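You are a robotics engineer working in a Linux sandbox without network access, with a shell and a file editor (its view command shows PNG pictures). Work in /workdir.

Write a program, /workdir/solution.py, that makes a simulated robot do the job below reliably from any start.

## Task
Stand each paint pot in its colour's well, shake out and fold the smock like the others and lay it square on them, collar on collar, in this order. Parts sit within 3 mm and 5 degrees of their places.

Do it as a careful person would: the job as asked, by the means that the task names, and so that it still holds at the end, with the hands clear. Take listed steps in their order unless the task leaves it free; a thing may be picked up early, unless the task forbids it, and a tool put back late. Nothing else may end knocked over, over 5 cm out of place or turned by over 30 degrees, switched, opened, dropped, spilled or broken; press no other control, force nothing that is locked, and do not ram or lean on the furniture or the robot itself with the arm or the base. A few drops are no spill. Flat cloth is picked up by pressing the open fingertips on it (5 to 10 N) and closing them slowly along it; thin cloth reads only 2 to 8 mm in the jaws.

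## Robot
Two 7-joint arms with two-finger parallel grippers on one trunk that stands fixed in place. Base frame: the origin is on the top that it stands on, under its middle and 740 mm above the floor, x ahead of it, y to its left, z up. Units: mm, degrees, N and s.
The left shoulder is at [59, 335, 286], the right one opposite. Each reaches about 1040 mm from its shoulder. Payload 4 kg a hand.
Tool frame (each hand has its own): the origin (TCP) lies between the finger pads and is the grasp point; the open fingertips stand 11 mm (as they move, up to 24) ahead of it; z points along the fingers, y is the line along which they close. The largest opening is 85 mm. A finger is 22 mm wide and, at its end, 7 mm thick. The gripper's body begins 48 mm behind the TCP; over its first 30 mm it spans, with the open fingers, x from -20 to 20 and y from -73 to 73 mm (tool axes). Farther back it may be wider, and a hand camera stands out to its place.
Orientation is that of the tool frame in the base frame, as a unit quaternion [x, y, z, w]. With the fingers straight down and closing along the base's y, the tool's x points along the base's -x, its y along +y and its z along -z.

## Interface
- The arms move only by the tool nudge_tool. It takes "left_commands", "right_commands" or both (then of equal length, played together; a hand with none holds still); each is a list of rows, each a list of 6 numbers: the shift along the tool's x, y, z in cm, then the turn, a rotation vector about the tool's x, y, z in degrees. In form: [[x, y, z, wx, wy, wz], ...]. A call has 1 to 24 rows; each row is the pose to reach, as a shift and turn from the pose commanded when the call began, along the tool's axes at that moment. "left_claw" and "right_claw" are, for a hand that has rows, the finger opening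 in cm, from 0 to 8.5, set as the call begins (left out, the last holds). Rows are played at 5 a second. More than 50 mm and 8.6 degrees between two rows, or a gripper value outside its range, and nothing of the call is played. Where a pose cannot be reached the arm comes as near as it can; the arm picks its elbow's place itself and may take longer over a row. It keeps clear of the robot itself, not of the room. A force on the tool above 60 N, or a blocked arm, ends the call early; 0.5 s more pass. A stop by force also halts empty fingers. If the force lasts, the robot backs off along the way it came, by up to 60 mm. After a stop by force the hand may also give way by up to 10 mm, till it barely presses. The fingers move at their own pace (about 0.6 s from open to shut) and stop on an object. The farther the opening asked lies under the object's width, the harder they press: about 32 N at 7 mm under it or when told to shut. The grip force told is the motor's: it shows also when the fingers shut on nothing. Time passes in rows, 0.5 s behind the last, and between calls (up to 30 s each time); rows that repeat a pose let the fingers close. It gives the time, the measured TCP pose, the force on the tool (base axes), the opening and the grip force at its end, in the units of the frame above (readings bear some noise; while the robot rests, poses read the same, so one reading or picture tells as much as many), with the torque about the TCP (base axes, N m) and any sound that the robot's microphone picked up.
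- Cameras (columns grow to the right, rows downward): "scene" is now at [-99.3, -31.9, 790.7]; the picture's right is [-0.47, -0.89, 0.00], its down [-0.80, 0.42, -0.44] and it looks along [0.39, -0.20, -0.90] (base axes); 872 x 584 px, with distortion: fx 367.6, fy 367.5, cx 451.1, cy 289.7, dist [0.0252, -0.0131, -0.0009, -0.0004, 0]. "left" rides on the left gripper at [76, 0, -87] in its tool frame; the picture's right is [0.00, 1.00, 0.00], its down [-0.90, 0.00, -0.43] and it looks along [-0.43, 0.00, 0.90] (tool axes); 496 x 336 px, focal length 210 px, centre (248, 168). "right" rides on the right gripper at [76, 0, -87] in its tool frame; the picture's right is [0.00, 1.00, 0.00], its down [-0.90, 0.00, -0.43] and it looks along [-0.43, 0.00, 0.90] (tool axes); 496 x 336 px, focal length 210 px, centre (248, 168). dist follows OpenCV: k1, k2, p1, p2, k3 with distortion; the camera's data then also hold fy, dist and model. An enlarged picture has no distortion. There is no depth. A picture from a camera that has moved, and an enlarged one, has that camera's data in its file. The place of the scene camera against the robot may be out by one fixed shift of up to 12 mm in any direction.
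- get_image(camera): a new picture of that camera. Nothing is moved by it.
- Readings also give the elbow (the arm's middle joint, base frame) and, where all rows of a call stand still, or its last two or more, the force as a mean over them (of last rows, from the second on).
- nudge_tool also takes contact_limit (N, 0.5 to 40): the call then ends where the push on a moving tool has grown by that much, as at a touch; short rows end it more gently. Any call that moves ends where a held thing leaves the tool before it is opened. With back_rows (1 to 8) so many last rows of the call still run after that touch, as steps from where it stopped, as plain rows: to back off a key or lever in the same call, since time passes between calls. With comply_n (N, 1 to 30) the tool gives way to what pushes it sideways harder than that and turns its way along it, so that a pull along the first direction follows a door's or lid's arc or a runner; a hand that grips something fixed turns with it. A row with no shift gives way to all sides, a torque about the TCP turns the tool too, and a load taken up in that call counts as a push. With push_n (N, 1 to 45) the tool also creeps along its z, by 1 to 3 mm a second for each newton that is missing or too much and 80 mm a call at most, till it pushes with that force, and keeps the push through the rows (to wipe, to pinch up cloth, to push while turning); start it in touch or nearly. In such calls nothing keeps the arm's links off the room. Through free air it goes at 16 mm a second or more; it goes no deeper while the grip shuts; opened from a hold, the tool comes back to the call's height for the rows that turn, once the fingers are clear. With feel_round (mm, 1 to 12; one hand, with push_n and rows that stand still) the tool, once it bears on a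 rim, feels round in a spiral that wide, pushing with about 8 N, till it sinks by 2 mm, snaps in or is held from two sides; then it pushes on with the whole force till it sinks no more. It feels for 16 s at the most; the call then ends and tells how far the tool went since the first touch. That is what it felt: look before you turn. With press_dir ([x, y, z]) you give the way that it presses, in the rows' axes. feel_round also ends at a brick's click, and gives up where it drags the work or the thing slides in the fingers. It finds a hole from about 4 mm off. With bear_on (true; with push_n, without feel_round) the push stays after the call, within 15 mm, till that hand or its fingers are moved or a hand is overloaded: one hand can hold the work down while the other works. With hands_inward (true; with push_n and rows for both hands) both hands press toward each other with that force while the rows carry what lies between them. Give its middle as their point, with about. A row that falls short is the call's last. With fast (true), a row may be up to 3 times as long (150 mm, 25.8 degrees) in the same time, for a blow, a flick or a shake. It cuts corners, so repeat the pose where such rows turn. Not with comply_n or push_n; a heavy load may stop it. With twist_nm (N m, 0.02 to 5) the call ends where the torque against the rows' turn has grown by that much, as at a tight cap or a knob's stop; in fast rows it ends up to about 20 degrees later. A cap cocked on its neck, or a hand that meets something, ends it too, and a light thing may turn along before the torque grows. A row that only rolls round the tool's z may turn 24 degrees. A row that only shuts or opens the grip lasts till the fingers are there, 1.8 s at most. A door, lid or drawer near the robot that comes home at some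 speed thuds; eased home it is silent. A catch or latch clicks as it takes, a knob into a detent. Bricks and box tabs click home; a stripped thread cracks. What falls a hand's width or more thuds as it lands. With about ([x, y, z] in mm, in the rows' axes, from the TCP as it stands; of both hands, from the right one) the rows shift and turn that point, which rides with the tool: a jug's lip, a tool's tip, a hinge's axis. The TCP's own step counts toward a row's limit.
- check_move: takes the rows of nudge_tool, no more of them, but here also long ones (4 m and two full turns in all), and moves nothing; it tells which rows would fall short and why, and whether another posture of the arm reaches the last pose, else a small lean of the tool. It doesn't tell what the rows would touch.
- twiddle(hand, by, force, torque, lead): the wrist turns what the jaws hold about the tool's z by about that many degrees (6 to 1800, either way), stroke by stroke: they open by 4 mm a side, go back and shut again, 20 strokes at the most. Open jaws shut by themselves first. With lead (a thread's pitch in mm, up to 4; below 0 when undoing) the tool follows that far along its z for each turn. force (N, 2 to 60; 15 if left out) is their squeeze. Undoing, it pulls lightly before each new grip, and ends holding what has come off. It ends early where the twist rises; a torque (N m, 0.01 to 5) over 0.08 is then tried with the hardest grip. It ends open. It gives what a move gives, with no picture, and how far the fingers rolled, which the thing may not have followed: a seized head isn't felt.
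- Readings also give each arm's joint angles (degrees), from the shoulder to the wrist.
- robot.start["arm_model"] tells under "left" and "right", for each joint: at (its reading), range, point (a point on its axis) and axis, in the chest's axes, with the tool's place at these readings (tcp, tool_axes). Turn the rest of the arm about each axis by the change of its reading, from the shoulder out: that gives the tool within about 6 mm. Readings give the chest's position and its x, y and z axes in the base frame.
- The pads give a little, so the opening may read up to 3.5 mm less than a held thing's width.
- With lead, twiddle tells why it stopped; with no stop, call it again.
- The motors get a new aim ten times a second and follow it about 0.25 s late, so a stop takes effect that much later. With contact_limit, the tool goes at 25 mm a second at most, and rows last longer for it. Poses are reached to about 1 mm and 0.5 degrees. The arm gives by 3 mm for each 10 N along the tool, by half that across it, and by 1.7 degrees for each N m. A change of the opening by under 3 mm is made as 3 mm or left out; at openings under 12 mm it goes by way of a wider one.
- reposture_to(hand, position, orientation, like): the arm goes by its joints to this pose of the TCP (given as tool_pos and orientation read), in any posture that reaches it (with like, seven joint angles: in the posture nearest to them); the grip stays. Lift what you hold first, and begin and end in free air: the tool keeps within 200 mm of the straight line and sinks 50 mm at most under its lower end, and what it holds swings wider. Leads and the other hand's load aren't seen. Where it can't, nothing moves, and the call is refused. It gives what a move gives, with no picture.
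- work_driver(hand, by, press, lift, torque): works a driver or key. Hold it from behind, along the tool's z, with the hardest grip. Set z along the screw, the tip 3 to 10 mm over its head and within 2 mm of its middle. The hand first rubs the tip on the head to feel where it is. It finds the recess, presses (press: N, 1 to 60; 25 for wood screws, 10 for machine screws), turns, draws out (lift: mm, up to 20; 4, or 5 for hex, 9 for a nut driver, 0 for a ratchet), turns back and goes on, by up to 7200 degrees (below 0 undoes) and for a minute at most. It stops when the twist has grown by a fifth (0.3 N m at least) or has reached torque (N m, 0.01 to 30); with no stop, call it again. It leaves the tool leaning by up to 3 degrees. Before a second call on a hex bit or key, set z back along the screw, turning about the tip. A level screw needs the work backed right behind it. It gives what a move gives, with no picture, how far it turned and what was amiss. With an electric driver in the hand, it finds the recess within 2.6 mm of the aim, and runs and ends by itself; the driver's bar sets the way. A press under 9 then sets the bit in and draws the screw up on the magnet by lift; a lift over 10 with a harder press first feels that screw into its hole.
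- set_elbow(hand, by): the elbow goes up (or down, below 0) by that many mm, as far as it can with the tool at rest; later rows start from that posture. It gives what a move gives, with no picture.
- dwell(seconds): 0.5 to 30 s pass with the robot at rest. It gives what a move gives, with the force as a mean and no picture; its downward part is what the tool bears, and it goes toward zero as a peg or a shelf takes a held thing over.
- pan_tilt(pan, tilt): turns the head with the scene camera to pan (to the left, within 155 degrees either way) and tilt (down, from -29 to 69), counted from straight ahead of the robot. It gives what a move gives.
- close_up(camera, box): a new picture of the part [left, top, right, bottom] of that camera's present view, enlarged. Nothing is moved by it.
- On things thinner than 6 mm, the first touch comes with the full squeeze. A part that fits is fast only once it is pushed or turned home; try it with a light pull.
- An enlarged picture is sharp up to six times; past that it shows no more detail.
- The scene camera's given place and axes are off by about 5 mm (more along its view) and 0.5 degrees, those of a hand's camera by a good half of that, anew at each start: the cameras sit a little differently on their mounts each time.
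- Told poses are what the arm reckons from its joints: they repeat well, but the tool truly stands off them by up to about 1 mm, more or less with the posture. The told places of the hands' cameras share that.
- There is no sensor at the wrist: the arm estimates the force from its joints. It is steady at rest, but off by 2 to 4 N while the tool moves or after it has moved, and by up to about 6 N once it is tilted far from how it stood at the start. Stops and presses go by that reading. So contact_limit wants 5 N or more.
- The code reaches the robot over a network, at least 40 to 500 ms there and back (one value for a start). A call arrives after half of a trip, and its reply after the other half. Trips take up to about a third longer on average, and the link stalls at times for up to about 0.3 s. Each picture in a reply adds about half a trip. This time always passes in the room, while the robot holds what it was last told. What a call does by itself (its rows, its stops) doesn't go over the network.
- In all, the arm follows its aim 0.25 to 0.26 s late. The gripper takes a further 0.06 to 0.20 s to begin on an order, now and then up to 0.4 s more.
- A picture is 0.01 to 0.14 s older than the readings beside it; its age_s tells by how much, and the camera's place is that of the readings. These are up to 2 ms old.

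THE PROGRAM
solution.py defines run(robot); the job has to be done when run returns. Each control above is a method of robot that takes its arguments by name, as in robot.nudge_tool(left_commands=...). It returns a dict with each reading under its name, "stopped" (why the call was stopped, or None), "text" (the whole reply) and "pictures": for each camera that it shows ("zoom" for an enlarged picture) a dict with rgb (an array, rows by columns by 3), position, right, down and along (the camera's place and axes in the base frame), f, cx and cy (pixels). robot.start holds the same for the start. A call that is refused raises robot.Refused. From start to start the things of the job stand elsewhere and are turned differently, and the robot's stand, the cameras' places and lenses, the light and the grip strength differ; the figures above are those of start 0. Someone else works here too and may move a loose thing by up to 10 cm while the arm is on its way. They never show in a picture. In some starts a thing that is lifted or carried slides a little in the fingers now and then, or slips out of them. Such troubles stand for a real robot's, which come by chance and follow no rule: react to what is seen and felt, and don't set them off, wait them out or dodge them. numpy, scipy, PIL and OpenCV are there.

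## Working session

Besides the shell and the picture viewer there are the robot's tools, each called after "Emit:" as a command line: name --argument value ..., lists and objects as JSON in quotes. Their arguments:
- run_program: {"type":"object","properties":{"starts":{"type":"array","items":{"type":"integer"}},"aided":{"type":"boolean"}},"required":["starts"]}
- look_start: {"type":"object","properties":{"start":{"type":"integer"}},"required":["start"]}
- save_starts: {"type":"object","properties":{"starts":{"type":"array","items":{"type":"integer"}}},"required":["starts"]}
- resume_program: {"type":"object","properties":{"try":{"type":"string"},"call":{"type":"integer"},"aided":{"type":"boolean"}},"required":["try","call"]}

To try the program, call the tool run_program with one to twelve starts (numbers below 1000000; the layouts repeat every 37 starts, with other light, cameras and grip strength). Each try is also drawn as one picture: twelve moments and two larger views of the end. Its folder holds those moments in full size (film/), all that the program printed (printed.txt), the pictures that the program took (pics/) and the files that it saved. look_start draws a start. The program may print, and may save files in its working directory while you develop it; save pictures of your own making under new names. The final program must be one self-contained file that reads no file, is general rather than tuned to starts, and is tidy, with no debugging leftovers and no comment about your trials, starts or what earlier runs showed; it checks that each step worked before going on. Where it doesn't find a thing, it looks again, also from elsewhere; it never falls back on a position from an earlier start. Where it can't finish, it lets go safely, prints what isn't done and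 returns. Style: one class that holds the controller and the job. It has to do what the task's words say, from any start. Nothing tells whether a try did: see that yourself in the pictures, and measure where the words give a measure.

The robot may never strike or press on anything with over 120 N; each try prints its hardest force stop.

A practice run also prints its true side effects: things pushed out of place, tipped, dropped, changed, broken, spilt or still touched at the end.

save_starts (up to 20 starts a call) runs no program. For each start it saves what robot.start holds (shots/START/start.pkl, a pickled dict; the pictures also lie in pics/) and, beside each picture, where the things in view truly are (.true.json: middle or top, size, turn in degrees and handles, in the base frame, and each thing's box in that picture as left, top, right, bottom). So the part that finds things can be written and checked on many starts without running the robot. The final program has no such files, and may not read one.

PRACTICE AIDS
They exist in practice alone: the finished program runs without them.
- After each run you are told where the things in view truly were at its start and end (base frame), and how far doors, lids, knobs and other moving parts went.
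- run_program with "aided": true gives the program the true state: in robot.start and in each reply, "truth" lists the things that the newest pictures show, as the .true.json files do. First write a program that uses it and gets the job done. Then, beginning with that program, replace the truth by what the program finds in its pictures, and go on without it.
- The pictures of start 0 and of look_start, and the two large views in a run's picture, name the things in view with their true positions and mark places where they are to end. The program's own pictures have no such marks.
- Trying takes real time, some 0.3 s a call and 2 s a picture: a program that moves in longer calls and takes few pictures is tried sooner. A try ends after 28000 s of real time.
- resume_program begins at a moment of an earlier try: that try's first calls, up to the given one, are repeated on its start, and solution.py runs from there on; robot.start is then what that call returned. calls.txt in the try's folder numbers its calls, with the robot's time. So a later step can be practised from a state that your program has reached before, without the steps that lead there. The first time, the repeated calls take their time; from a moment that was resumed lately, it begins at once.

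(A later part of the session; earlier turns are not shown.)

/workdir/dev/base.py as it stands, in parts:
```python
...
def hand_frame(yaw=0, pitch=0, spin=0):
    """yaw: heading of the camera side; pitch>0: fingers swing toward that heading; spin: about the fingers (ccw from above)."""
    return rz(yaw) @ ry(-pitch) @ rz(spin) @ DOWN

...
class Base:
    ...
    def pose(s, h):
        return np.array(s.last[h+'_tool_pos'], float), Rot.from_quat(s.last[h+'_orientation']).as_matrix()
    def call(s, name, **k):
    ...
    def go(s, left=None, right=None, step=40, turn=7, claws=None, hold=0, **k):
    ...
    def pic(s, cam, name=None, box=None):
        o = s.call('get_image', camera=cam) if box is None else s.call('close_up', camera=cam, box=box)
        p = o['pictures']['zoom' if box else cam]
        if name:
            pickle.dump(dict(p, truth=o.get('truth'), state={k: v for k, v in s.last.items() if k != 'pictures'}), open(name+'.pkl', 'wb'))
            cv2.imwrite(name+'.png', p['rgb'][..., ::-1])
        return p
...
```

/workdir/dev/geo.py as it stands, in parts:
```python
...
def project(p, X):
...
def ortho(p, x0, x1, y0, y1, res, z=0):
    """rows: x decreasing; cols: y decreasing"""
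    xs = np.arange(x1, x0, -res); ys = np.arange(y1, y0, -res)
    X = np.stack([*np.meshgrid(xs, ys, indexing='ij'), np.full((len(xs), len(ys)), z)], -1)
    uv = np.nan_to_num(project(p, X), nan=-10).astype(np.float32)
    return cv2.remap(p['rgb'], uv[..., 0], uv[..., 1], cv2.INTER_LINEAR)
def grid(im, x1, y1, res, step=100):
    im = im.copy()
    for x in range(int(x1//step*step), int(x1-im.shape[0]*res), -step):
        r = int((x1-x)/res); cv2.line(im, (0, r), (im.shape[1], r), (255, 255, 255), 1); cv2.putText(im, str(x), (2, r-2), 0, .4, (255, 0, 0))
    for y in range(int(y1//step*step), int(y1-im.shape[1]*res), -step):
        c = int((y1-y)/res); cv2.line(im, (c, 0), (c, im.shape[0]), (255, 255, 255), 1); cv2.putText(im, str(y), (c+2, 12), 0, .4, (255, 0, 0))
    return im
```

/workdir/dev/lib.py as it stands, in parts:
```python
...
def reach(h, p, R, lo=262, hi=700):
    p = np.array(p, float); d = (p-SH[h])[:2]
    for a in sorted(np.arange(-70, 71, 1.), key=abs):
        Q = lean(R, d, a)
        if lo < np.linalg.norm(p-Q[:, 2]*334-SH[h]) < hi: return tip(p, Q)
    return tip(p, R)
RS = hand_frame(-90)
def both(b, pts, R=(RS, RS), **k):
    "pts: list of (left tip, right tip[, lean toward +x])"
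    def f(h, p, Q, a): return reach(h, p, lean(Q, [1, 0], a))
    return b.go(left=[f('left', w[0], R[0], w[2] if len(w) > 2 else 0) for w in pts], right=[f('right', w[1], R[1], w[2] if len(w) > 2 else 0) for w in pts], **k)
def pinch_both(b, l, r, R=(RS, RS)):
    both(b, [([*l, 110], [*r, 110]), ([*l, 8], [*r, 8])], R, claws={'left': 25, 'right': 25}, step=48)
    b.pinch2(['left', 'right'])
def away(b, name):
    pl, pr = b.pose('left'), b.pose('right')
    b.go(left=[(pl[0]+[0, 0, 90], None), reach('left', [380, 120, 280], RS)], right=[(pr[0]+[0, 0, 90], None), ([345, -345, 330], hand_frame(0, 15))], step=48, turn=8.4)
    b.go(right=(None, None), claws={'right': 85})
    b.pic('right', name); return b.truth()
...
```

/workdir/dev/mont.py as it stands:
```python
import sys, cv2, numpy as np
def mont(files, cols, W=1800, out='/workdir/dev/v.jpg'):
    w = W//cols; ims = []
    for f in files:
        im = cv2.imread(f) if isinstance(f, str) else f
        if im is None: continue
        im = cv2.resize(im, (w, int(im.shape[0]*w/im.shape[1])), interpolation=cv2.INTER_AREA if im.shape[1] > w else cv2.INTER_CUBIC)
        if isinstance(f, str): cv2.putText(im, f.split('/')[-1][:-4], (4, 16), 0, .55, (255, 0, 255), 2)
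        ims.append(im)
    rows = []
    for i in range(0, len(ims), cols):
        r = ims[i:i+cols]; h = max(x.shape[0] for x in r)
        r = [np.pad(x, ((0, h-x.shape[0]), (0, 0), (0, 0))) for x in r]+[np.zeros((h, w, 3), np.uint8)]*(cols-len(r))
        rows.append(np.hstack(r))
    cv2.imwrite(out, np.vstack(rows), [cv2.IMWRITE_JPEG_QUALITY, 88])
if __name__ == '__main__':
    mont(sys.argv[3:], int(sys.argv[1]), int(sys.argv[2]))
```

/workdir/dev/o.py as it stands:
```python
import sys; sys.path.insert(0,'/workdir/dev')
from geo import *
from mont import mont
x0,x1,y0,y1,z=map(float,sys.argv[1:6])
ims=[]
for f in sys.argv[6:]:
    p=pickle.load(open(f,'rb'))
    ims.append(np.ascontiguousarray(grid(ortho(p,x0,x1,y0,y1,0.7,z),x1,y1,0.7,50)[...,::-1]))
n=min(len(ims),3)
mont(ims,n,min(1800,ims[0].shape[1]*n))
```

View /workdir/dev/v.jpg

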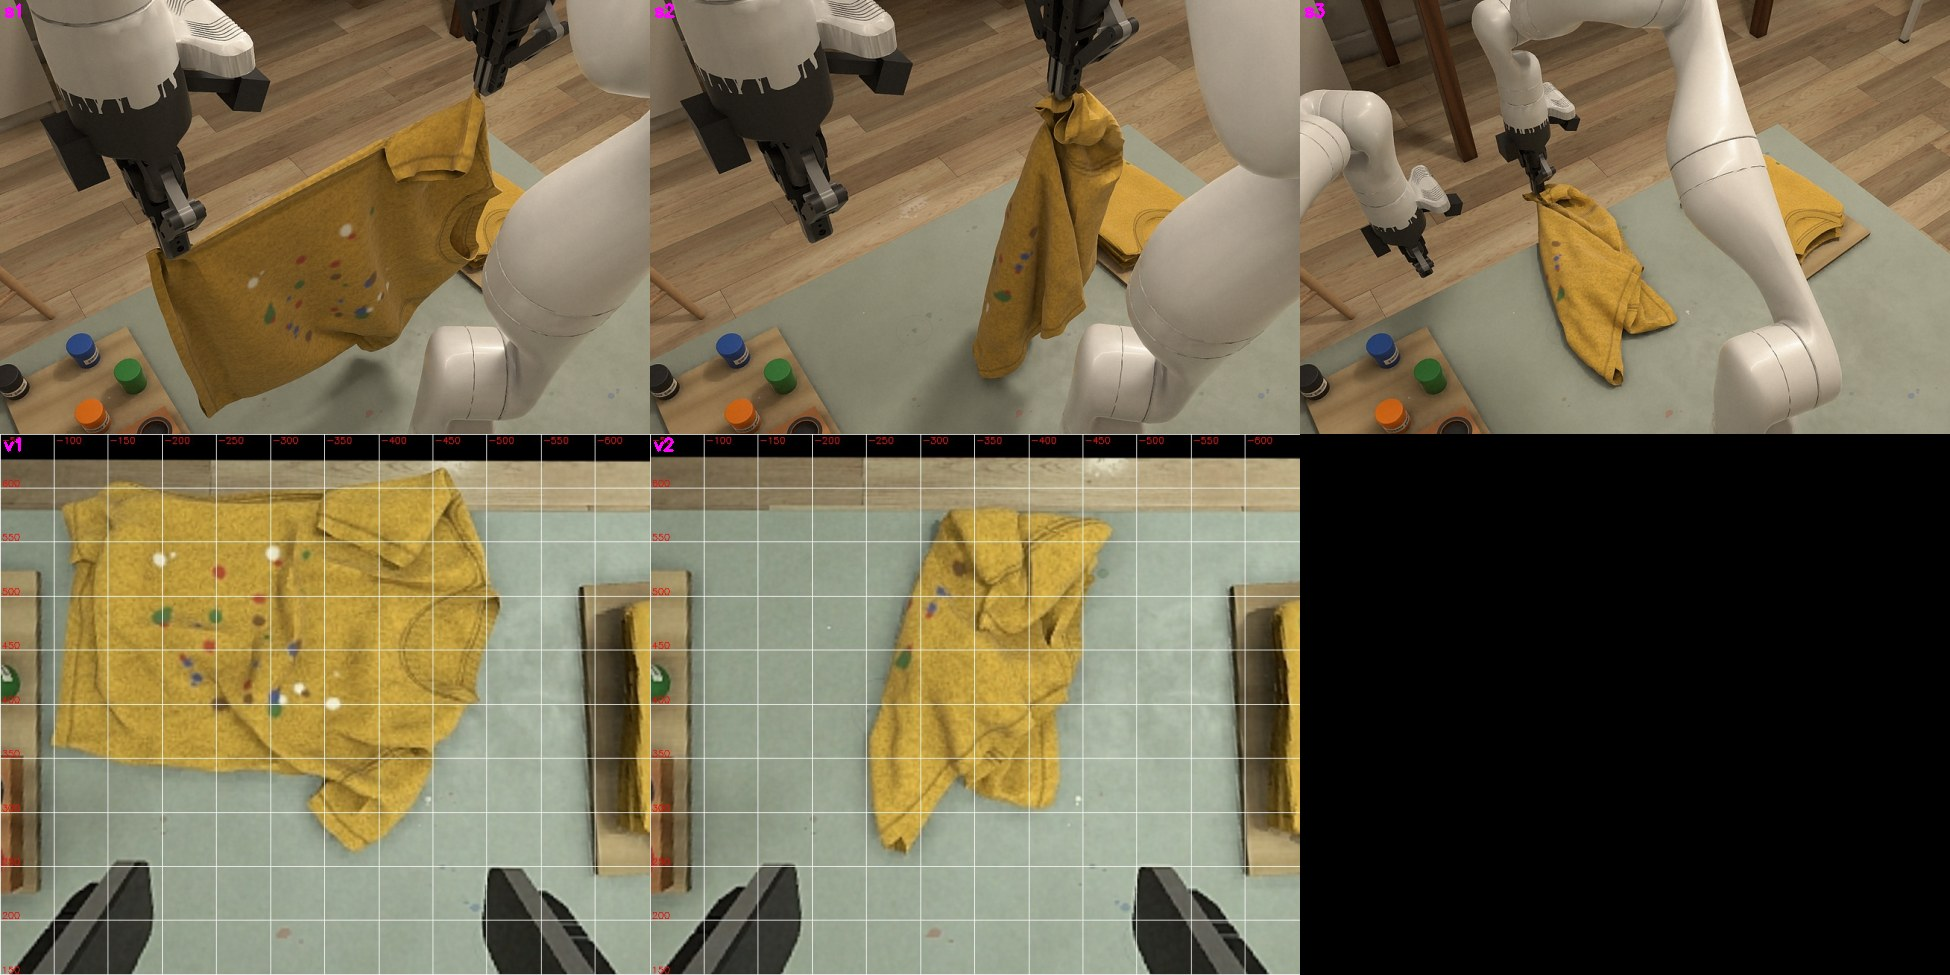

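```bash
cd /workdir; sed -n 40,50p runs/019_start1/calls.txt; head -22 runs/019_start1/printed.txt; cat > dev/e13.py <<'E'
EDGE = 580
def draw_in(b, yl, yr, up, xend, name=None):
    "left hand holds the hem corner, right one a point `up` farther out"
    both(b, [([EDGE+45, yl, 400], [EDGE+45, yr, 400+up])], hold=4)
    if name: b.pic('scene', name, [300, 60, 620, 275])
    both(b, [([EDGE+40, yl, 230], [EDGE+40, yr, 230+up]), ([EDGE-170, yl, 200], [EDGE-170-up*.6, yr, 200+up*.8]),
             ([xend+20, yl, 70], [xend+20-up, yr, 70+up*.4]), ([xend, yl, 10], [xend-up, yr, 10])], step=35)
def far_side(t):
    c = np.array(t['own_corners'])[:, :2]
    H = c[:2][np.argmax(c[:2, 0])]; C = c[2:][np.argmax(c[2:, 0])]
    return H+[-16, -16], C+[-20, 8]
def lift(b, l, r):
    pinch_both(b, l, r)
    assert min(b.last['left_grip_width'], b.last['right_grip_width']) > 1
    both(b, [([l[0]-10, l[1], 150], [r[0]-60, r[1], 210]), ([l[0], l[1], 400], [l[0], r[1], 460])], step=48)
def run(robot):
    b = Base(robot)
    draw_in(b, -130, -485, 10, 205)
    b.go(left=(None, None), right=(None, None), claws={'left': 30, 'right': 30})
    t = away(b, 'r1')
    l, r = far_side(t); lift(b, l, r)
    draw_in(b, -130, -130+r[1]-l[1], r[0]-l[0], 205, 's2')
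    b.go(left=(None, None), right=(None, None), claws={'left': 30, 'right': 30})
    t = away(b, 'r2')
E
cat dev/base.py dev/lib.py dev/e13.py > solution.py
```

```text
40 99.0 s close_up
41 100.4 s nudge_tool
42 104.7 s nudge_tool
43 105.8 s nudge_tool
44 111.7 s nudge_tool
45 117.0 s nudge_tool
46 117.2 s close_up
47 122.0 s nudge_tool
48 123.8 s nudge_tool
49 127.9 s nudge_tool
50 129.2 s nudge_tool
[1] nudge_tool real=5.1 t=104.7 
      L [560.0, -196.5, 31.9] w=25.2 F=[-0.1, 1.0, 0.2] q=[52, 70, 19, 39, -19, 68, 5] el=[308, 23, 431]
      R [257.2, -199.2, 31.6] w=24.4 F=[-0.6, 0.9, 0.9] q=[23, 31, -14, 141, 31, 15, -155] el=[261, -252, 648]
[2] nudge_tool real=5.2 t=105.8 
      L [560.8, -197.4, 28.1] w=25.2 F=[-0.1, 1.8, 3.9] q=[52, 70, 19, 39, -19, 67, 5] el=[309, 22, 428]
      R [257.3, -199.6, 29.4] w=24.4 F=[-0.2, 0.5, 0.7] q=[23, 31, -14, 141, 31, 14, -155] el=[263, -250, 646]
[3] nudge_tool real=31.7 t=111.7 
      L [561.6, -198.2, 28.3] w=5.7 F=[-0.3, 2.2, 7.1] q=[52, 70, 19, 38, -19, 68, 5] el=[310, 22, 427]
      R [257.2, -199.9, 26.5] w=1.6 F=[0.4, 0.9, 7.0] q=[24, 32, -13, 141, 31, 13, -156] el=[264, -245, 644]
[4] nudge_tool real=22.4 t=117.0 
      L [248.3, -130.5, 450.9] w=2.1 F=[0.9, -4.4, -0.2] q=[72, 28, 10, 43, -5, 109, 25] el=[128, 142, 656]
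      R [249.5, -482.3, 462.5] w=1.6 F=[-0.6, 6.2, 0.8] q=[-36, -9, 2, 86, 0, 103, -51] el=[7, -297, 702]
[5] close_up real=2.3
[6] nudge_tool real=18.7 t=122.0 
      L [575.7, -131.3, 36.2] w=2.1 F=[0.1, -3.7, 2.4] q=[45, 68, 10, 40, -10, 72, 52] el=[342, 60, 442]
      R [585.7, -487.0, 42.6] w=1.6 F=[-1.4, 5.2, -0.1] q=[-20, 49, -5, 83, 5, 48, -77] el=[357, -443, 562]
[7] nudge_tool real=6.9 t=123.8 
      L [575.7, -131.3, 36.6] w=29.9 F=[-0.8, 1.0, -0.4] q=[44, 68, 10, 40, -10, 72, 52] el=[343, 61, 442]
      R [585.3, -486.6, 42.8] w=29.6 F=[-1.5, 1.0, -0.3] q=[-20, 49, -5, 83, 5, 48, -76] el=[356, -444, 562]
[8] nudge_tool real=6.1 t=127.9 
      L [381.2, 120.0, 304.9] w=29.9 F=[1.0, 0.0, -0.2] q=[42, 11, 11, 94, -2, 75, 59] el=[125, 278, 698]
      R [346.1, -342.4, 326.8] w=29.6 F=[-0.4, 0.0, -0.9] q=[-28, -14, -18, 116, -6, 63, 11] el=[-36, -286, 693]
```

Emit:
resume_program --try "019_start1" --call 45 --aided true

```text
start 1: the program ran to its end; ended at 161 s after 17 calls; force stops 0; side effects: none; picture: runs/020_start1/film.png
truly, at the start (base frame, mm): paint pot middle [446.0, 179.0, 23.0], turned -34.0 degrees; paint pot middle [496.0, -13.0, 32.0], turned -17.0 degrees; paint pot middle [415.0, -53.0, 32.0], turned 100.0 degrees; paint pot middle [506.0, 94.0, 32.0], turned -109.0 degrees; paint pot middle [385.0, 17.0, 32.0], turned -74.0 degrees; yellow painting smock middle [110.0, -748.0, 32.0], its own corners (two of the hem, then the upper outer ends) [[105.0, -827.0, 1.0], [105.0, -754.0, 1.0], [214.0, -711.0, 1.0], [27.0, -793.0, 1.0]], the middle of its top edge [142.0, -668.0, 5.0], 21% lying open; folded smock middle [384.0, -702.0, 40.0], turned 95.0 degrees; pots board middle [370.0, 15.0, 5.0], turned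 90.0 degrees; folded smock middle [371.0, -709.0, 19.0], turned 92.0 degrees; beech pot holder middle [288.0, 15.0, 18.0], turned 90.0 degrees; smock board middle [379.0, -707.0, 5.0], turned 93.0 degrees
truly, at the end (base frame, mm): paint pot middle [446.0, 179.0, 23.0], turned -34.0 degrees; paint pot middle [496.0, -13.0, 32.0], turned -17.0 degrees; paint pot middle [415.0, -53.0, 32.0], turned 100.0 degrees; paint pot middle [506.0, 94.0, 32.0], turned -109.0 degrees; paint pot middle [385.0, 17.0, 32.0], turned -74.0 degrees; yellow painting smock middle [385.0, -398.0, 12.0], its own corners (two of the hem, then the upper outer ends) [[593.0, -417.0, 7.0], [439.0, -437.0, 5.0], [140.0, -392.0, 6.0], [587.0, -425.0, -3.0]], the middle of its top edge [336.0, -496.0, 2.0], 42% lying open; pots board middle [370.0, 15.0, 5.0], turned 90.0 degrees; beech pot holder middle [288.0, 15.0, 18.0], turned 90.0 degrees
open': 0.91, 'neck': [348, -513, 3]}
[7] nudge_tool real=3.2 t=136.2 
      L [482.1, -115.7, 32.6] w=24.7 F=[0.4, 1.3, 0.2] q=[53, 57, 14, 67, -14, 57, 53] el=[278, 51, 513]
      R [561.2, -387.6, 31.7] w=24.7 F=[-0.5, 1.6, 1.0] q=[-13, 46, -10, 94, 11, 41, -92] el=[355, -403, 577]
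[8] nudge_tool real=4.2 t=137.3 
      L [481.6, -115.3, 27.3] w=24.7 F=[1.8, -0.1, 1.6] q=[53, 57, 14, 68, -14, 57, 53] el=[279, 50, 511]
      R [561.2, -387.8, 27.5] w=24.7 F=[-1.9, 1.8, 2.2] q=[-13, 47, -10, 94, 11, 41, -92] el=[357, -402, 575]
[9] nudge_tool real=27.4 t=143.2 
      L [482.6, -116.6, 26.9] w=6.5 F=[1.0, -0.5, 7.3] q=[53, 58, 14, 68, -14, 56, 52] el=[279, 50, 511]
      R [561.5, -388.2, 27.2] w=6.5 F=[-3.4, 2.0, 6.4] q=[-13, 47, -10, 94, 10, 40, -91] el=[356, -405, 575]
[10] nudge_tool real=5.6 t=144.6 stopped in row 3 (left hand): the held thing left the tool; the commanded pose is now the measured one
      L [475.8, -114.3, 104.4] w=0.0 F=[0.9, -0.4, 0.2] q=[53, 51, 14, 66, -12, 65, 51] el=[261, 71, 550]
      R [528.0, -387.3, 139.3] w=2.9 F=[-0.1, 0.6, -0.5] q=[-14, 33, -11, 96, 7, 52, -89] el=[278, -391, 641]
[11] nudge_tool real=12.2 t=148.1 
      L [616.1, -122.4, 420.8] w=0.0 F=[-0.5, 1.6, -0.2] q=[44, 39, 15, 37, -12, 76, 55] el=[255, 150, 613]
      R [618.7, -403.3, 502.5] w=2.9 F=[-0.1, 1.0, -0.6] q=[-12, 28, -11, 36, 7, 100, -85] el=[250, -375, 658]
[12] close_up real=2.1
[13] nudge_tool real=22.1 t=153.9 
      L [206.6, -132.0, 32.6] w=0.0 F=[0.7, 1.0, 0.3] q=[80, 44, 12, 99, -13, 38, 28] el=[117, 43, 588]
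      R [134.9, -412.4, 28.7] w=2.9 F=[0.1, 0.6, 2.0] q=[-47, 39, 1, 141, 0, 30, -42] el=[238, -529, 611]
[14] nudge_tool real=7.4 t=155.2 
      L [206.8, -131.8, 32.6] w=29.9 F=[0.6, 1.1, 0.3] q=[80, 44, 12, 99, -13, 38, 28] el=[117, 43, 589]
      R [135.0, -411.5, 29.3] w=30.7 F=[-0.6, 2.0, 3.1] q=[-47, 39, 1, 141, 0, 30, -42] el=[237, -528, 612]
[15] nudge_tool real=9.2 t=159.4 
      L [380.3, 118.6, 303.9] w=29.9 F=[0.5, 0.5, -0.4] q=[51, 11, 21, 95, -4, 74, 62] el=[117, 269, 698]
      R [345.0, -345.2, 329.6] w=29.9 F=[0.4, 1.6, -0.3] q=[-23, -14, -13, 116, -6, 64, 12] el=[-37, -295, 694]
[16] nudge_tool real=0.9 t=160.9 
      R [344.8, -345.1, 329.4] w=85.3 F=[1.1, 2.1, -0.5] q=[-23, -14, -14, 116, -6, 63, 12] el=[-39, -294, 693]
[17] get_image real=0.7
   TRUTH {'centre': [385, -398, 12], 'top_z': 44, 'own_corners': [[593, -417, 7], [439, -437, 5], [140, -392, 6], [587, -425, -3]], 'lies_open': 0.42, 'neck': [336, -496, 2]}
```

```bash
cd /workdir; R=$(ls -d runs/* | tail -1); python dev/o.py 100 650 -650 -50 5 $R/r1.pkl; cp dev/v.jpg dev/v1.jpg; python dev/o.py 100 650 -650 -50 5 $R/r2.pkl; cp dev/v.jpg dev/v2.jpg; python dev/mont.py 3 1950 dev/v1.jpg $R/s2.png dev/v2.jpg; tail -3 $R/calls.txt; grep -E "TRUTH|held" $R/printed.txt
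```

```text
60 159.4 s nudge_tool
61 160.9 s nudge_tool
62 161.2 s get_image
   TRUTH {'centre': [349, -317, 5], 'top_z': 26, 'own_corners': [[225, -111, 21], [497, -99, 8], [581, -397, 8], [164, -395, 12]], 'lies_open': 0.91, 'neck': [348, -513, 3]}
[10] nudge_tool real=5.6 t=144.6 stopped in row 3 (left hand): the held thing left the tool; the commanded pose is now the measured one
   TRUTH {'centre': [385, -398, 12], 'top_z': 44, 'own_corners': [[593, -417, 7], [439, -437, 5], [140, -392, 6], [587, -425, -3]], 'lies_open': 0.42, 'neck': [336, -496, 2]}
```

View /workdir/dev/v.jpg

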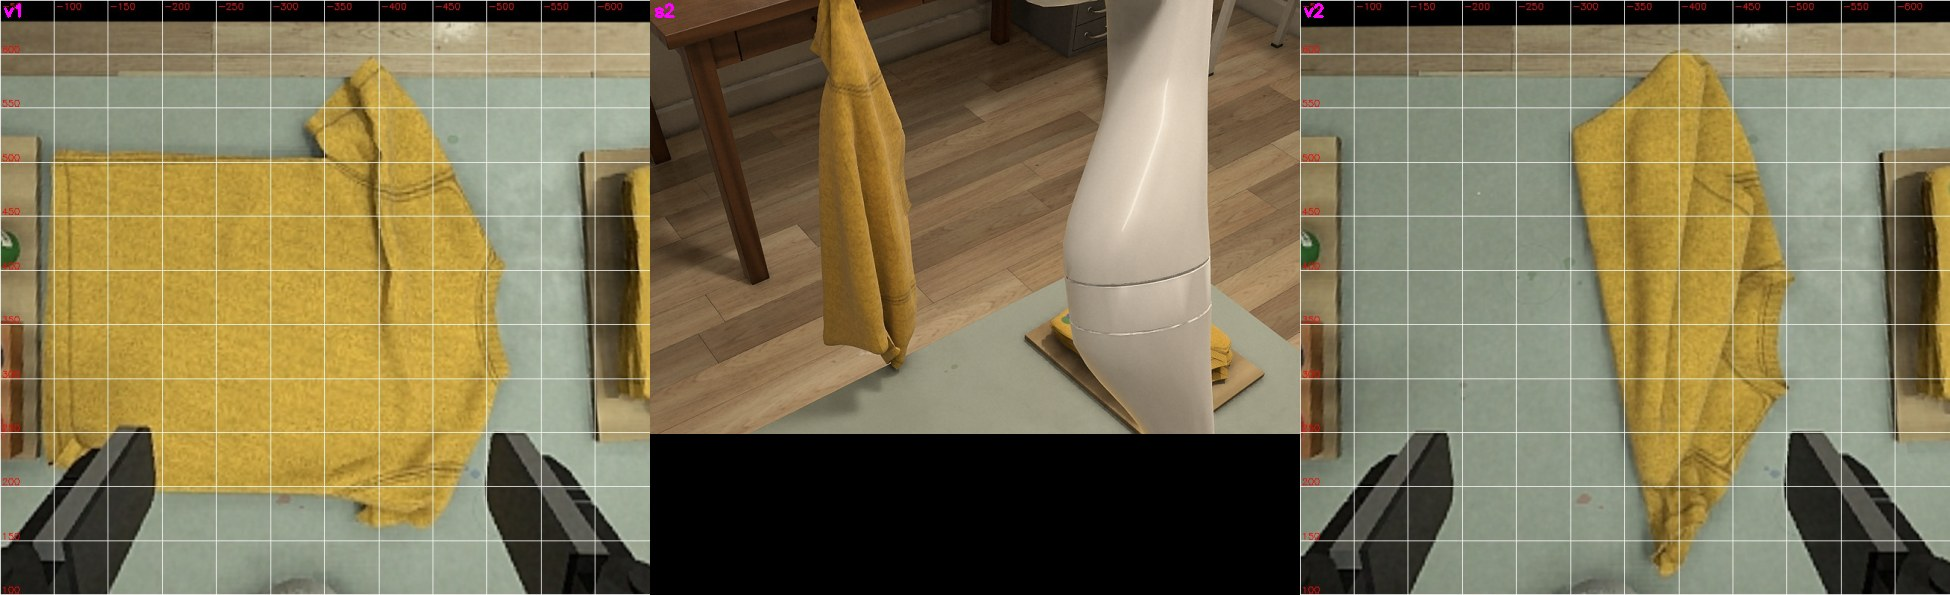

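```bash
cd /workdir; sed -n 46,53p runs/020_start1/calls.txt; cat > dev/e14.py <<'E'
import sys; sys.path.insert(0, '/workdir/dev')
from geo import project
def zoom(b, X, name, half=45):
    p, R = b.pose('left')
    cam = dict(position=p+R@[76, 0, -87], right=R@[0, 1, 0], down=R@[-.9, 0, -.43], along=R@[-.43, 0, .9], f=210, cx=248, cy=168)
    u, v = project(cam, X)
    b.pic('left', name, [int(u-half), int(v-half*.68), int(u+half), int(v+half*.68)])
def trial(b, p, op, name, force=7):
    b.go(right=[reach('right', [*p, z], RS) for z in (70, 5)], left=[([p[0]+40, p[1]+190, 75], hand_frame(-100, 75))]*2, claws={'right': op, 'left': 85}, step=48)
    b.call('nudge_tool', right_commands=[[0]*6]*3, push_n=force)
    b.call('nudge_tool', right_commands=[[0]*6]*2, push_n=force, right_claw=0)
    zoom(b, [*p, 15], name+'a', 30)
    b.go(right=reach('right', [*p, 45], RS), step=25)
    zoom(b, [*p, 40], name+'b', 36)
    b.go(right=reach('right', [*p, 6], RS), step=25)
    b.go(right=(None, None), claws={'right': op})
    b.go(right=reach('right', [*p, 70], RS))
    zoom(b, [*p, 15], name+'c', 36)
def run(robot):
    b = Base(robot)
    b.go(left=([420, -20, 200], hand_frame(-100, 75)), right=reach('right', [450, -300, 150], RS), step=48, turn=8.4)
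    trial(b, [484, -290], 25, 'p1')
    trial(b, [500, -200], 30, 'p2')
    trial(b, [478, -120], 40, 'p3')
E
cat dev/base.py dev/lib.py dev/e14.py > solution.py
```

```text
46 120.5 s nudge_tool
47 125.4 s nudge_tool
48 127.1 s nudge_tool
49 130.6 s nudge_tool
50 132.0 s nudge_tool
51 132.2 s get_image
52 136.2 s nudge_tool
53 137.3 s nudge_tool
```

Emit:
resume_program --try "020_start1" --call 50 --aided true

```text
start 1: the program ran to its end; ended at 166 s after 31 calls; force stops 0; side effects: none; picture: runs/021_start1/film.png
truly, at the start (base frame, mm): paint pot middle [446.0, 179.0, 23.0], turned -34.0 degrees; paint pot middle [496.0, -13.0, 32.0], turned -17.0 degrees; paint pot middle [415.0, -53.0, 32.0], turned 100.0 degrees; paint pot middle [506.0, 94.0, 32.0], turned -109.0 degrees; paint pot middle [385.0, 17.0, 32.0], turned -74.0 degrees; yellow painting smock middle [110.0, -748.0, 32.0], its own corners (two of the hem, then the upper outer ends) [[105.0, -827.0, 1.0], [105.0, -754.0, 1.0], [214.0, -711.0, 1.0], [27.0, -793.0, 1.0]], the middle of its top edge [142.0, -668.0, 5.0], 21% lying open; folded smock middle [384.0, -702.0, 40.0], turned 95.0 degrees; pots board middle [370.0, 15.0, 5.0], turned 90.0 degrees; folded smock middle [371.0, -709.0, 19.0], turned 92.0 degrees; beech pot holder middle [288.0, 15.0, 18.0], turned 90.0 degrees; smock board middle [379.0, -707.0, 5.0], turned 93.0 degrees
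truly, at the end (base frame, mm): paint pot middle [446.0, 179.0, 23.0], turned -34.0 degrees; paint pot middle [496.0, -13.0, 32.0], turned -17.0 degrees; paint pot middle [415.0, -53.0, 32.0], turned 100.0 degrees; paint pot middle [506.0, 94.0, 32.0], turned -109.0 degrees; paint pot middle [385.0, 17.0, 32.0], turned -74.0 degrees; yellow painting smock middle [356.0, -315.0, 5.0], its own corners (two of the hem, then the upper outer ends) [[228.0, -97.0, 23.0], [514.0, -113.0, 7.0], [578.0, -392.0, 7.0], [163.0, -389.0, 13.0]], the middle of its top edge [349.0, -511.0, 2.0], 89% lying open; pots board middle [370.0, 15.0, 5.0], turned 90.0 degrees; beech pot holder middle [288.0, 15.0, 18.0], turned 90.0 degrees

      R [483.7, -290.5, 94.2] w=25.2 F=[-0.7, 1.7, -0.2] q=[-7, 33, -17, 108, 15, 41, -109] el=[287, -362, 639]
[11] close_up real=0.7
[12] nudge_tool real=1.8 t=147.9 
      L [540.0, -9.9, 75.4] w=85.3 F=[1.5, 3.0, 1.5] q=[8, 69, 5, 85, -82, 82, 154] el=[450, 282, 437]
      R [501.1, -199.1, 28.5] w=30.4 F=[-0.4, 0.9, 0.2] q=[7, 44, -14, 103, 17, 36, -121] el=[347, -301, 592]
[13] nudge_tool real=4.2 t=149.2 
      R [501.2, -199.3, 25.6] w=30.7 F=[-0.1, -0.2, 8.1] q=[7, 44, -14, 103, 17, 35, -121] el=[349, -300, 591]
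[14] nudge_tool real=5.5 t=150.5 
      R [500.3, -199.5, 26.2] w=2.1 F=[-2.2, 1.1, 6.3] q=[7, 44, -14, 103, 17, 36, -121] el=[348, -300, 591]
[15] close_up real=2.0
[16] nudge_tool real=5.0 t=151.9 
      R [499.8, -199.8, 65.9] w=2.1 F=[-0.7, 0.5, 0.0] q=[6, 39, -15, 102, 15, 41, -119] el=[324, -307, 613]
[17] close_up real=1.5
[18] nudge_tool real=6.1 t=153.3 
      R [500.5, -200.1, 29.5] w=2.1 F=[-1.3, 0.6, 0.4] q=[7, 43, -13, 103, 16, 35, -120] el=[345, -299, 594]
[19] nudge_tool real=5.9 t=154.6 
      R [500.2, -200.2, 29.4] w=29.9 F=[-1.4, 0.6, 0.5] q=[7, 43, -13, 103, 16, 35, -120] el=[345, -299, 594]
[20] nudge_tool real=3.6 t=155.8 
      R [499.5, -200.3, 94.3] w=29.9 F=[-1.8, 0.7, -0.3] q=[5, 36, -17, 101, 14, 45, -119] el=[308, -314, 626]
[21] close_up real=0.7
[22] nudge_tool real=2.2 t=157.6 
      L [517.6, 69.9, 75.4] w=85.3 F=[0.4, 2.6, 0.7] q=[1, 68, 8, 90, -76, 87, 160] el=[450, 328, 445]
      R [478.0, -119.4, 28.9] w=40.0 F=[-0.8, 1.5, 0.2] q=[17, 44, -14, 101, 16, 37, -130] el=[340, -248, 589]
[23] nudge_tool real=4.9 t=158.9 
      R [478.6, -119.3, 25.1] w=40.3 F=[-1.3, 1.9, 6.7] q=[18, 44, -14, 102, 16, 36, -131] el=[341, -247, 588]
[24] nudge_tool real=8.2 t=160.4 
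      R [479.5, -119.1, 26.6] w=3.6 F=[-1.5, 2.3, 6.7] q=[17, 44, -14, 102, 16, 36, -130] el=[341, -248, 589]
[25] close_up real=1.7
[26] nudge_tool real=6.3 t=161.9 
      R [476.5, -120.9, 65.8] w=3.6 F=[-0.3, 1.6, -0.7] q=[17, 40, -15, 100, 14, 42, -129] el=[319, -257, 610]
[27] close_up real=1.4
[28] nudge_tool real=5.3 t=163.3 
      R [478.1, -119.5, 30.2] w=3.6 F=[-0.2, 1.3, 1.1] q=[18, 44, -13, 101, 15, 37, -130] el=[337, -245, 591]
[29] nudge_tool real=5.2 t=164.6 
      R [478.0, -119.5, 30.3] w=40.3 F=[-0.2, 1.4, -0.3] q=[18, 44, -13, 102, 15, 36, -130] el=[337, -246, 591]
[30] nudge_tool real=4.4 t=165.7 
      R [477.9, -120.0, 94.0] w=40.8 F=[-0.8, 1.4, 0.0] q=[16, 37, -16, 99, 14, 46, -128] el=[304, -265, 622]
[31] close_up real=0.7
```

```bash
cd /workdir; R=$(ls -d runs/* | tail -1); python dev/mont.py 3 1650 $R/p[123][abc].png; grep -A2 nudge $R/printed.txt | grep -E "^\[|R \[" | cut -c1-90
```

```text
[1] nudge_tool real=2.2 t=135.1 
      R [449.9, -299.7, 173.8] w=85.3 F=[-1.3, 1.2, -0.4] q=[-12, 22, -21, 108, 10, 52, -1
[2] nudge_tool real=3.1 t=137.0 
      R [483.8, -290.1, 29.0] w=24.7 F=[-1.5, 1.9, 0.0] q=[-5, 41, -14, 110, 18, 32, -112]
[3] nudge_tool real=5.2 t=138.3 
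      R [484.0, -289.8, 25.9] w=24.7 F=[-2.7, 0.8, 7.0] q=[-4, 41, -14, 110, 18, 31, -112]
[4] nudge_tool real=14.4 t=141.0 
      R [483.9, -289.5, 26.3] w=2.3 F=[-2.3, 1.6, 6.3] q=[-4, 41, -14, 110, 18, 31, -112] 
[5] close_up real=1.8
[6] nudge_tool real=6.6 t=142.4 
      R [484.3, -290.7, 65.8] w=2.3 F=[-0.5, 1.9, 0.2] q=[-6, 36, -16, 108, 15, 37, -109] 
[7] close_up real=2.2
[8] nudge_tool real=5.5 t=143.9 
      R [483.5, -289.5, 29.7] w=2.3 F=[-1.2, 0.6, 0.7] q=[-4, 40, -13, 110, 17, 32, -111] 
[9] nudge_tool real=4.9 t=145.0 
      R [483.6, -289.5, 29.8] w=25.2 F=[-1.0, 0.6, 0.6] q=[-4, 40, -13, 110, 17, 32, -111]
[10] nudge_tool real=4.2 t=146.1 
      R [483.7, -290.5, 94.2] w=25.2 F=[-0.7, 1.7, -0.2] q=[-7, 33, -17, 108, 15, 41, -109
[11] close_up real=0.7
[12] nudge_tool real=1.8 t=147.9 
      R [501.1, -199.1, 28.5] w=30.4 F=[-0.4, 0.9, 0.2] q=[7, 44, -14, 103, 17, 36, -121] 
[13] nudge_tool real=4.2 t=149.2 
      R [501.2, -199.3, 25.6] w=30.7 F=[-0.1, -0.2, 8.1] q=[7, 44, -14, 103, 17, 35, -121]
[14] nudge_tool real=5.5 t=150.5 
      R [500.3, -199.5, 26.2] w=2.1 F=[-2.2, 1.1, 6.3] q=[7, 44, -14, 103, 17, 36, -121] e
[15] close_up real=2.0
[16] nudge_tool real=5.0 t=151.9 
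      R [499.8, -199.8, 65.9] w=2.1 F=[-0.7, 0.5, 0.0] q=[6, 39, -15, 102, 15, 41, -119] e
[17] close_up real=1.5
[18] nudge_tool real=6.1 t=153.3 
      R [500.5, -200.1, 29.5] w=2.1 F=[-1.3, 0.6, 0.4] q=[7, 43, -13, 103, 16, 35, -120] e
[19] nudge_tool real=5.9 t=154.6 
      R [500.2, -200.2, 29.4] w=29.9 F=[-1.4, 0.6, 0.5] q=[7, 43, -13, 103, 16, 35, -120] 
[20] nudge_tool real=3.6 t=155.8 
      R [499.5, -200.3, 94.3] w=29.9 F=[-1.8, 0.7, -0.3] q=[5, 36, -17, 101, 14, 45, -119]
[21] close_up real=0.7
[22] nudge_tool real=2.2 t=157.6 
      R [478.0, -119.4, 28.9] w=40.0 F=[-0.8, 1.5, 0.2] q=[17, 44, -14, 101, 16, 37, -130]
[23] nudge_tool real=4.9 t=158.9 
      R [478.6, -119.3, 25.1] w=40.3 F=[-1.3, 1.9, 6.7] q=[18, 44, -14, 102, 16, 36, -131]
[24] nudge_tool real=8.2 t=160.4 
      R [479.5, -119.1, 26.6] w=3.6 F=[-1.5, 2.3, 6.7] q=[17, 44, -14, 102, 16, 36, -130] 
[25] close_up real=1.7
[26] nudge_tool real=6.3 t=161.9 
      R [476.5, -120.9, 65.8] w=3.6 F=[-0.3, 1.6, -0.7] q=[17, 40, -15, 100, 14, 42, -129]
[27] close_up real=1.4
[28] nudge_tool real=5.3 t=163.3 
      R [478.1, -119.5, 30.2] w=3.6 F=[-0.2, 1.3, 1.1] q=[18, 44, -13, 101, 15, 37, -130] 
[29] nudge_tool real=5.2 t=164.6 
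      R [478.0, -119.5, 30.3] w=40.3 F=[-0.2, 1.4, -0.3] q=[18, 44, -13, 102, 15, 36, -130
[30] nudge_tool real=4.4 t=165.7 
      R [477.9, -120.0, 94.0] w=40.8 F=[-0.8, 1.4, 0.0] q=[16, 37, -16, 99, 14, 46, -128] 
[31] close_up real=0.7
```

View /workdir/dev/v.jpg

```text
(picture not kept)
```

```bash
cd /workdir; ls runs; python dev/o.py 150 620 -560 -60 7 runs/020_start1/r1.pkl; python - <<'E'
import sys; sys.path.insert(0,'/workdir/dev')
from geo import *
p=pickle.load(open('/workdir/runs/020_start1/r1.pkl','rb'))
im=ortho(p,140,620,-560,-60,0.45,7)
cv2.imwrite('/workdir/dev/v.jpg',grid(im,620,-60,0.45,50)[...,::-1])
E
```

```text
002_start1
004_start1
005_start1
006_start1
007_start1
008_start1
009_start1
010_start1
011_start1
012_start1
013_start1
014_start1
015_start1
016_start1
017_start1
018_start1
019_start1
020_start1
021_start1
```

View /workdir/dev/v.jpg

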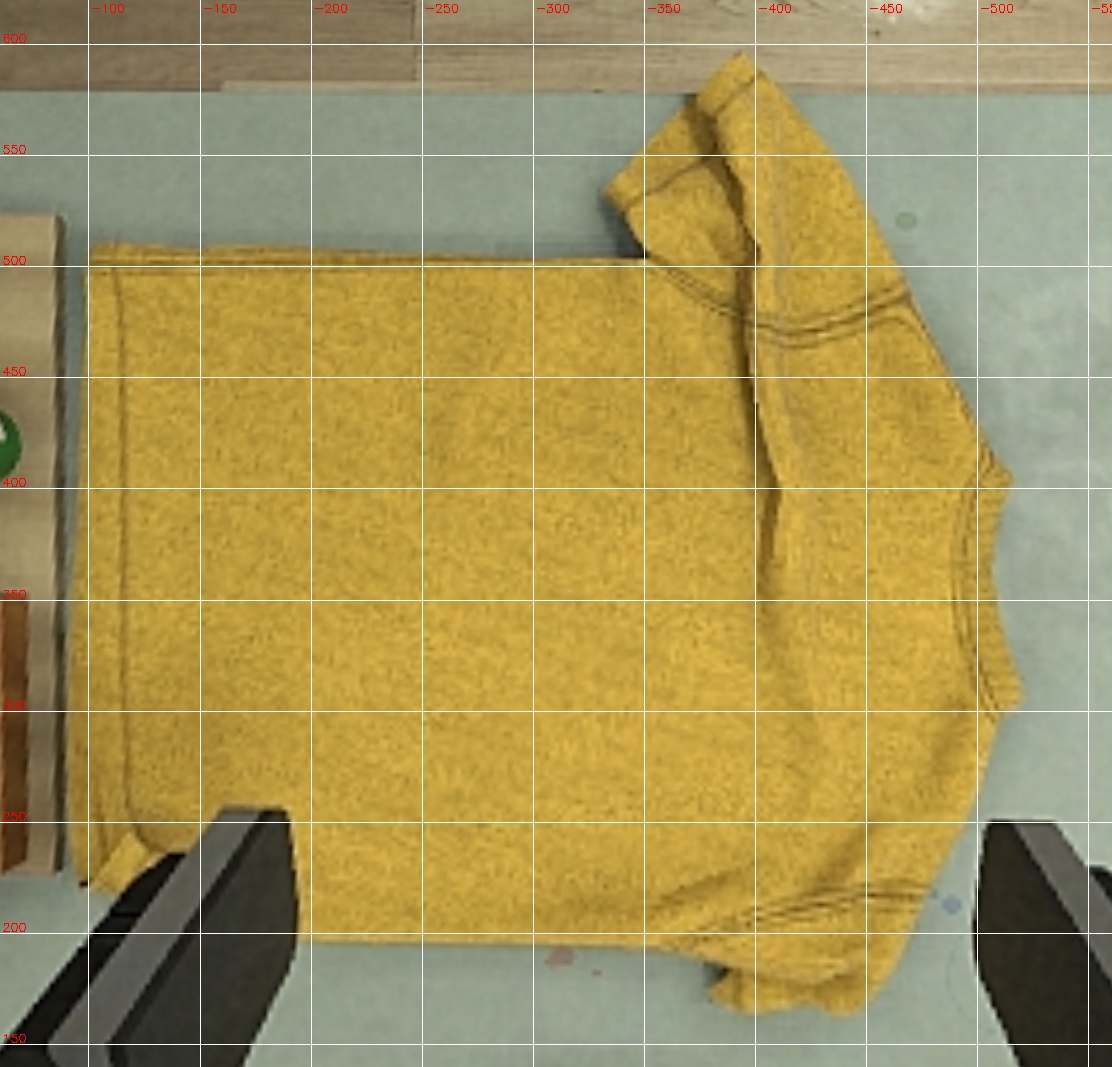

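```bash
cd /workdir; python - <<'E'
import sys; sys.path.insert(0,'dev')
from mont import mont
import pickle, numpy as np
ims=[]
for n in (0,4,6,8,9,13,18,22,24,29,32,35):
    s=pickle.load(open(f'shots/{n}/start.pkl','rb'))
    ims.append(np.ascontiguousarray(s['pictures']['scene']['rgb'][...,::-1]))
    print(n, s['head pan, tilt'], np.round(s['pictures']['scene']['position']), s['left_tool_pos'], s['right_tool_pos'])
mont(ims,3,1950)
print({k:v for k,v in s['pictures']['scene'].items() if k!='rgb'})
print(s['arm_model']['left'])
E
```

```text
0 [-27.7, 64.2] [-99. -32. 791.] [424.1, 179.3, 344.1] [500.9, -211.2, 265.5]
4 [-34.6, 53.1] [-92. -47. 805.] [454.6, -68.5, 372.1] [444.9, -616.4, 294.7]
6 [-18.5, 57.1] [-86. -25. 800.] [408.8, 211.4, 350.9] [490.7, -234.0, 307.0]
8 [-50.0, 68.2] [-120.  -48.  786.] [535.7, -88.6, 287.4] [445.1, -606.6, 276.9]
9 [-19.5, 57.1] [-86. -26. 800.] [457.4, 293.5, 270.9] [433.5, -152.4, 317.4]
13 [-34.7, 64.4] [-104.  -39.  790.] [537.4, -81.7, 289.3] [413.5, -471.5, 309.1]
18 [-36.5, 57.3] [-97. -46. 800.] [455.4, -63.7, 372.6] [445.6, -551.8, 324.8]
22 [-52.8, 66.2] [-120.  -52.  788.] [457.0, -49.4, 372.4] [455.7, -564.7, 307.4]
24 [-11.2, 58.6] [-85. -15. 798.] [421.0, 185.4, 308.3] [494.2, -226.5, 287.7]
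29 [-26.8, 68.8] [-105.  -28.  785.] [450.0, 93.9, 306.2] [429.7, -332.8, 316.6]
32 [-27.6, 59.0] [-93. -35. 797.] [428.6, 166.9, 298.8] [461.8, -287.2, 341.0]
35 [-39.2, 66.9] [-110.  -41.  787.] [456.6, -54.6, 372.4] [453.0, -432.8, 362.9]
{'position': array([-110.1,  -40.6,  787.4]), 'right': array([-0.6322, -0.7748,  0.    ]), 'down': array([-0.713 ,  0.5817, -0.3916]), 'along': array([ 0.3034, -0.2476, -0.9201]), 'f': 388.9, 'cx': 451.1, 'cy': 289.7, 'fy': 388.8, 'dist': array([ 0.0252, -0.0131, -0.0009, -0.0004,  0.    ]), 'model': 'radial', 'age_s': 0.042}
{'at': [43.84, 35.12, -0.31, 45.36, 0.16, 99.46, 135.91], 'range': [[-175.0, 175.0], [-126.0, 126.0], [-175.0, 175.0], [2.0, 145.0], [-175.0, 175.0], [-117.0, 117.0], [-175.0, 175.0]], 'point': [[60.0, 330.0, -128.3], [63.7, 333.9, 0.0], [155.4, 254.6, 172.1], [238.3, 166.2, 344.2], [381.6, 18.7, 378.7], [456.5, -54.1, 396.2], [456.5, -54.4, 228.8]], 'axis': [[0.0, 0.0, -1.0], [0.6927, 0.7213, 0.0], [0.415, -0.3985, 0.8179], [0.6958, 0.7182, -0.0031], [0.7087, -0.6859, 0.1654], [0.6955, 0.7186, -0.0002], [0.0005, -0.0008, -1.0]], 'slides': [False, False, False, False, False, False, False], 'tcp': [456.6, -54.5, 86.7], 'tool_axes': [[-1.0, -0.0005, -0.0005], [-0.0005, 1.0, -0.0008], [0.0005, -0.0008, -1.0]]}
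```

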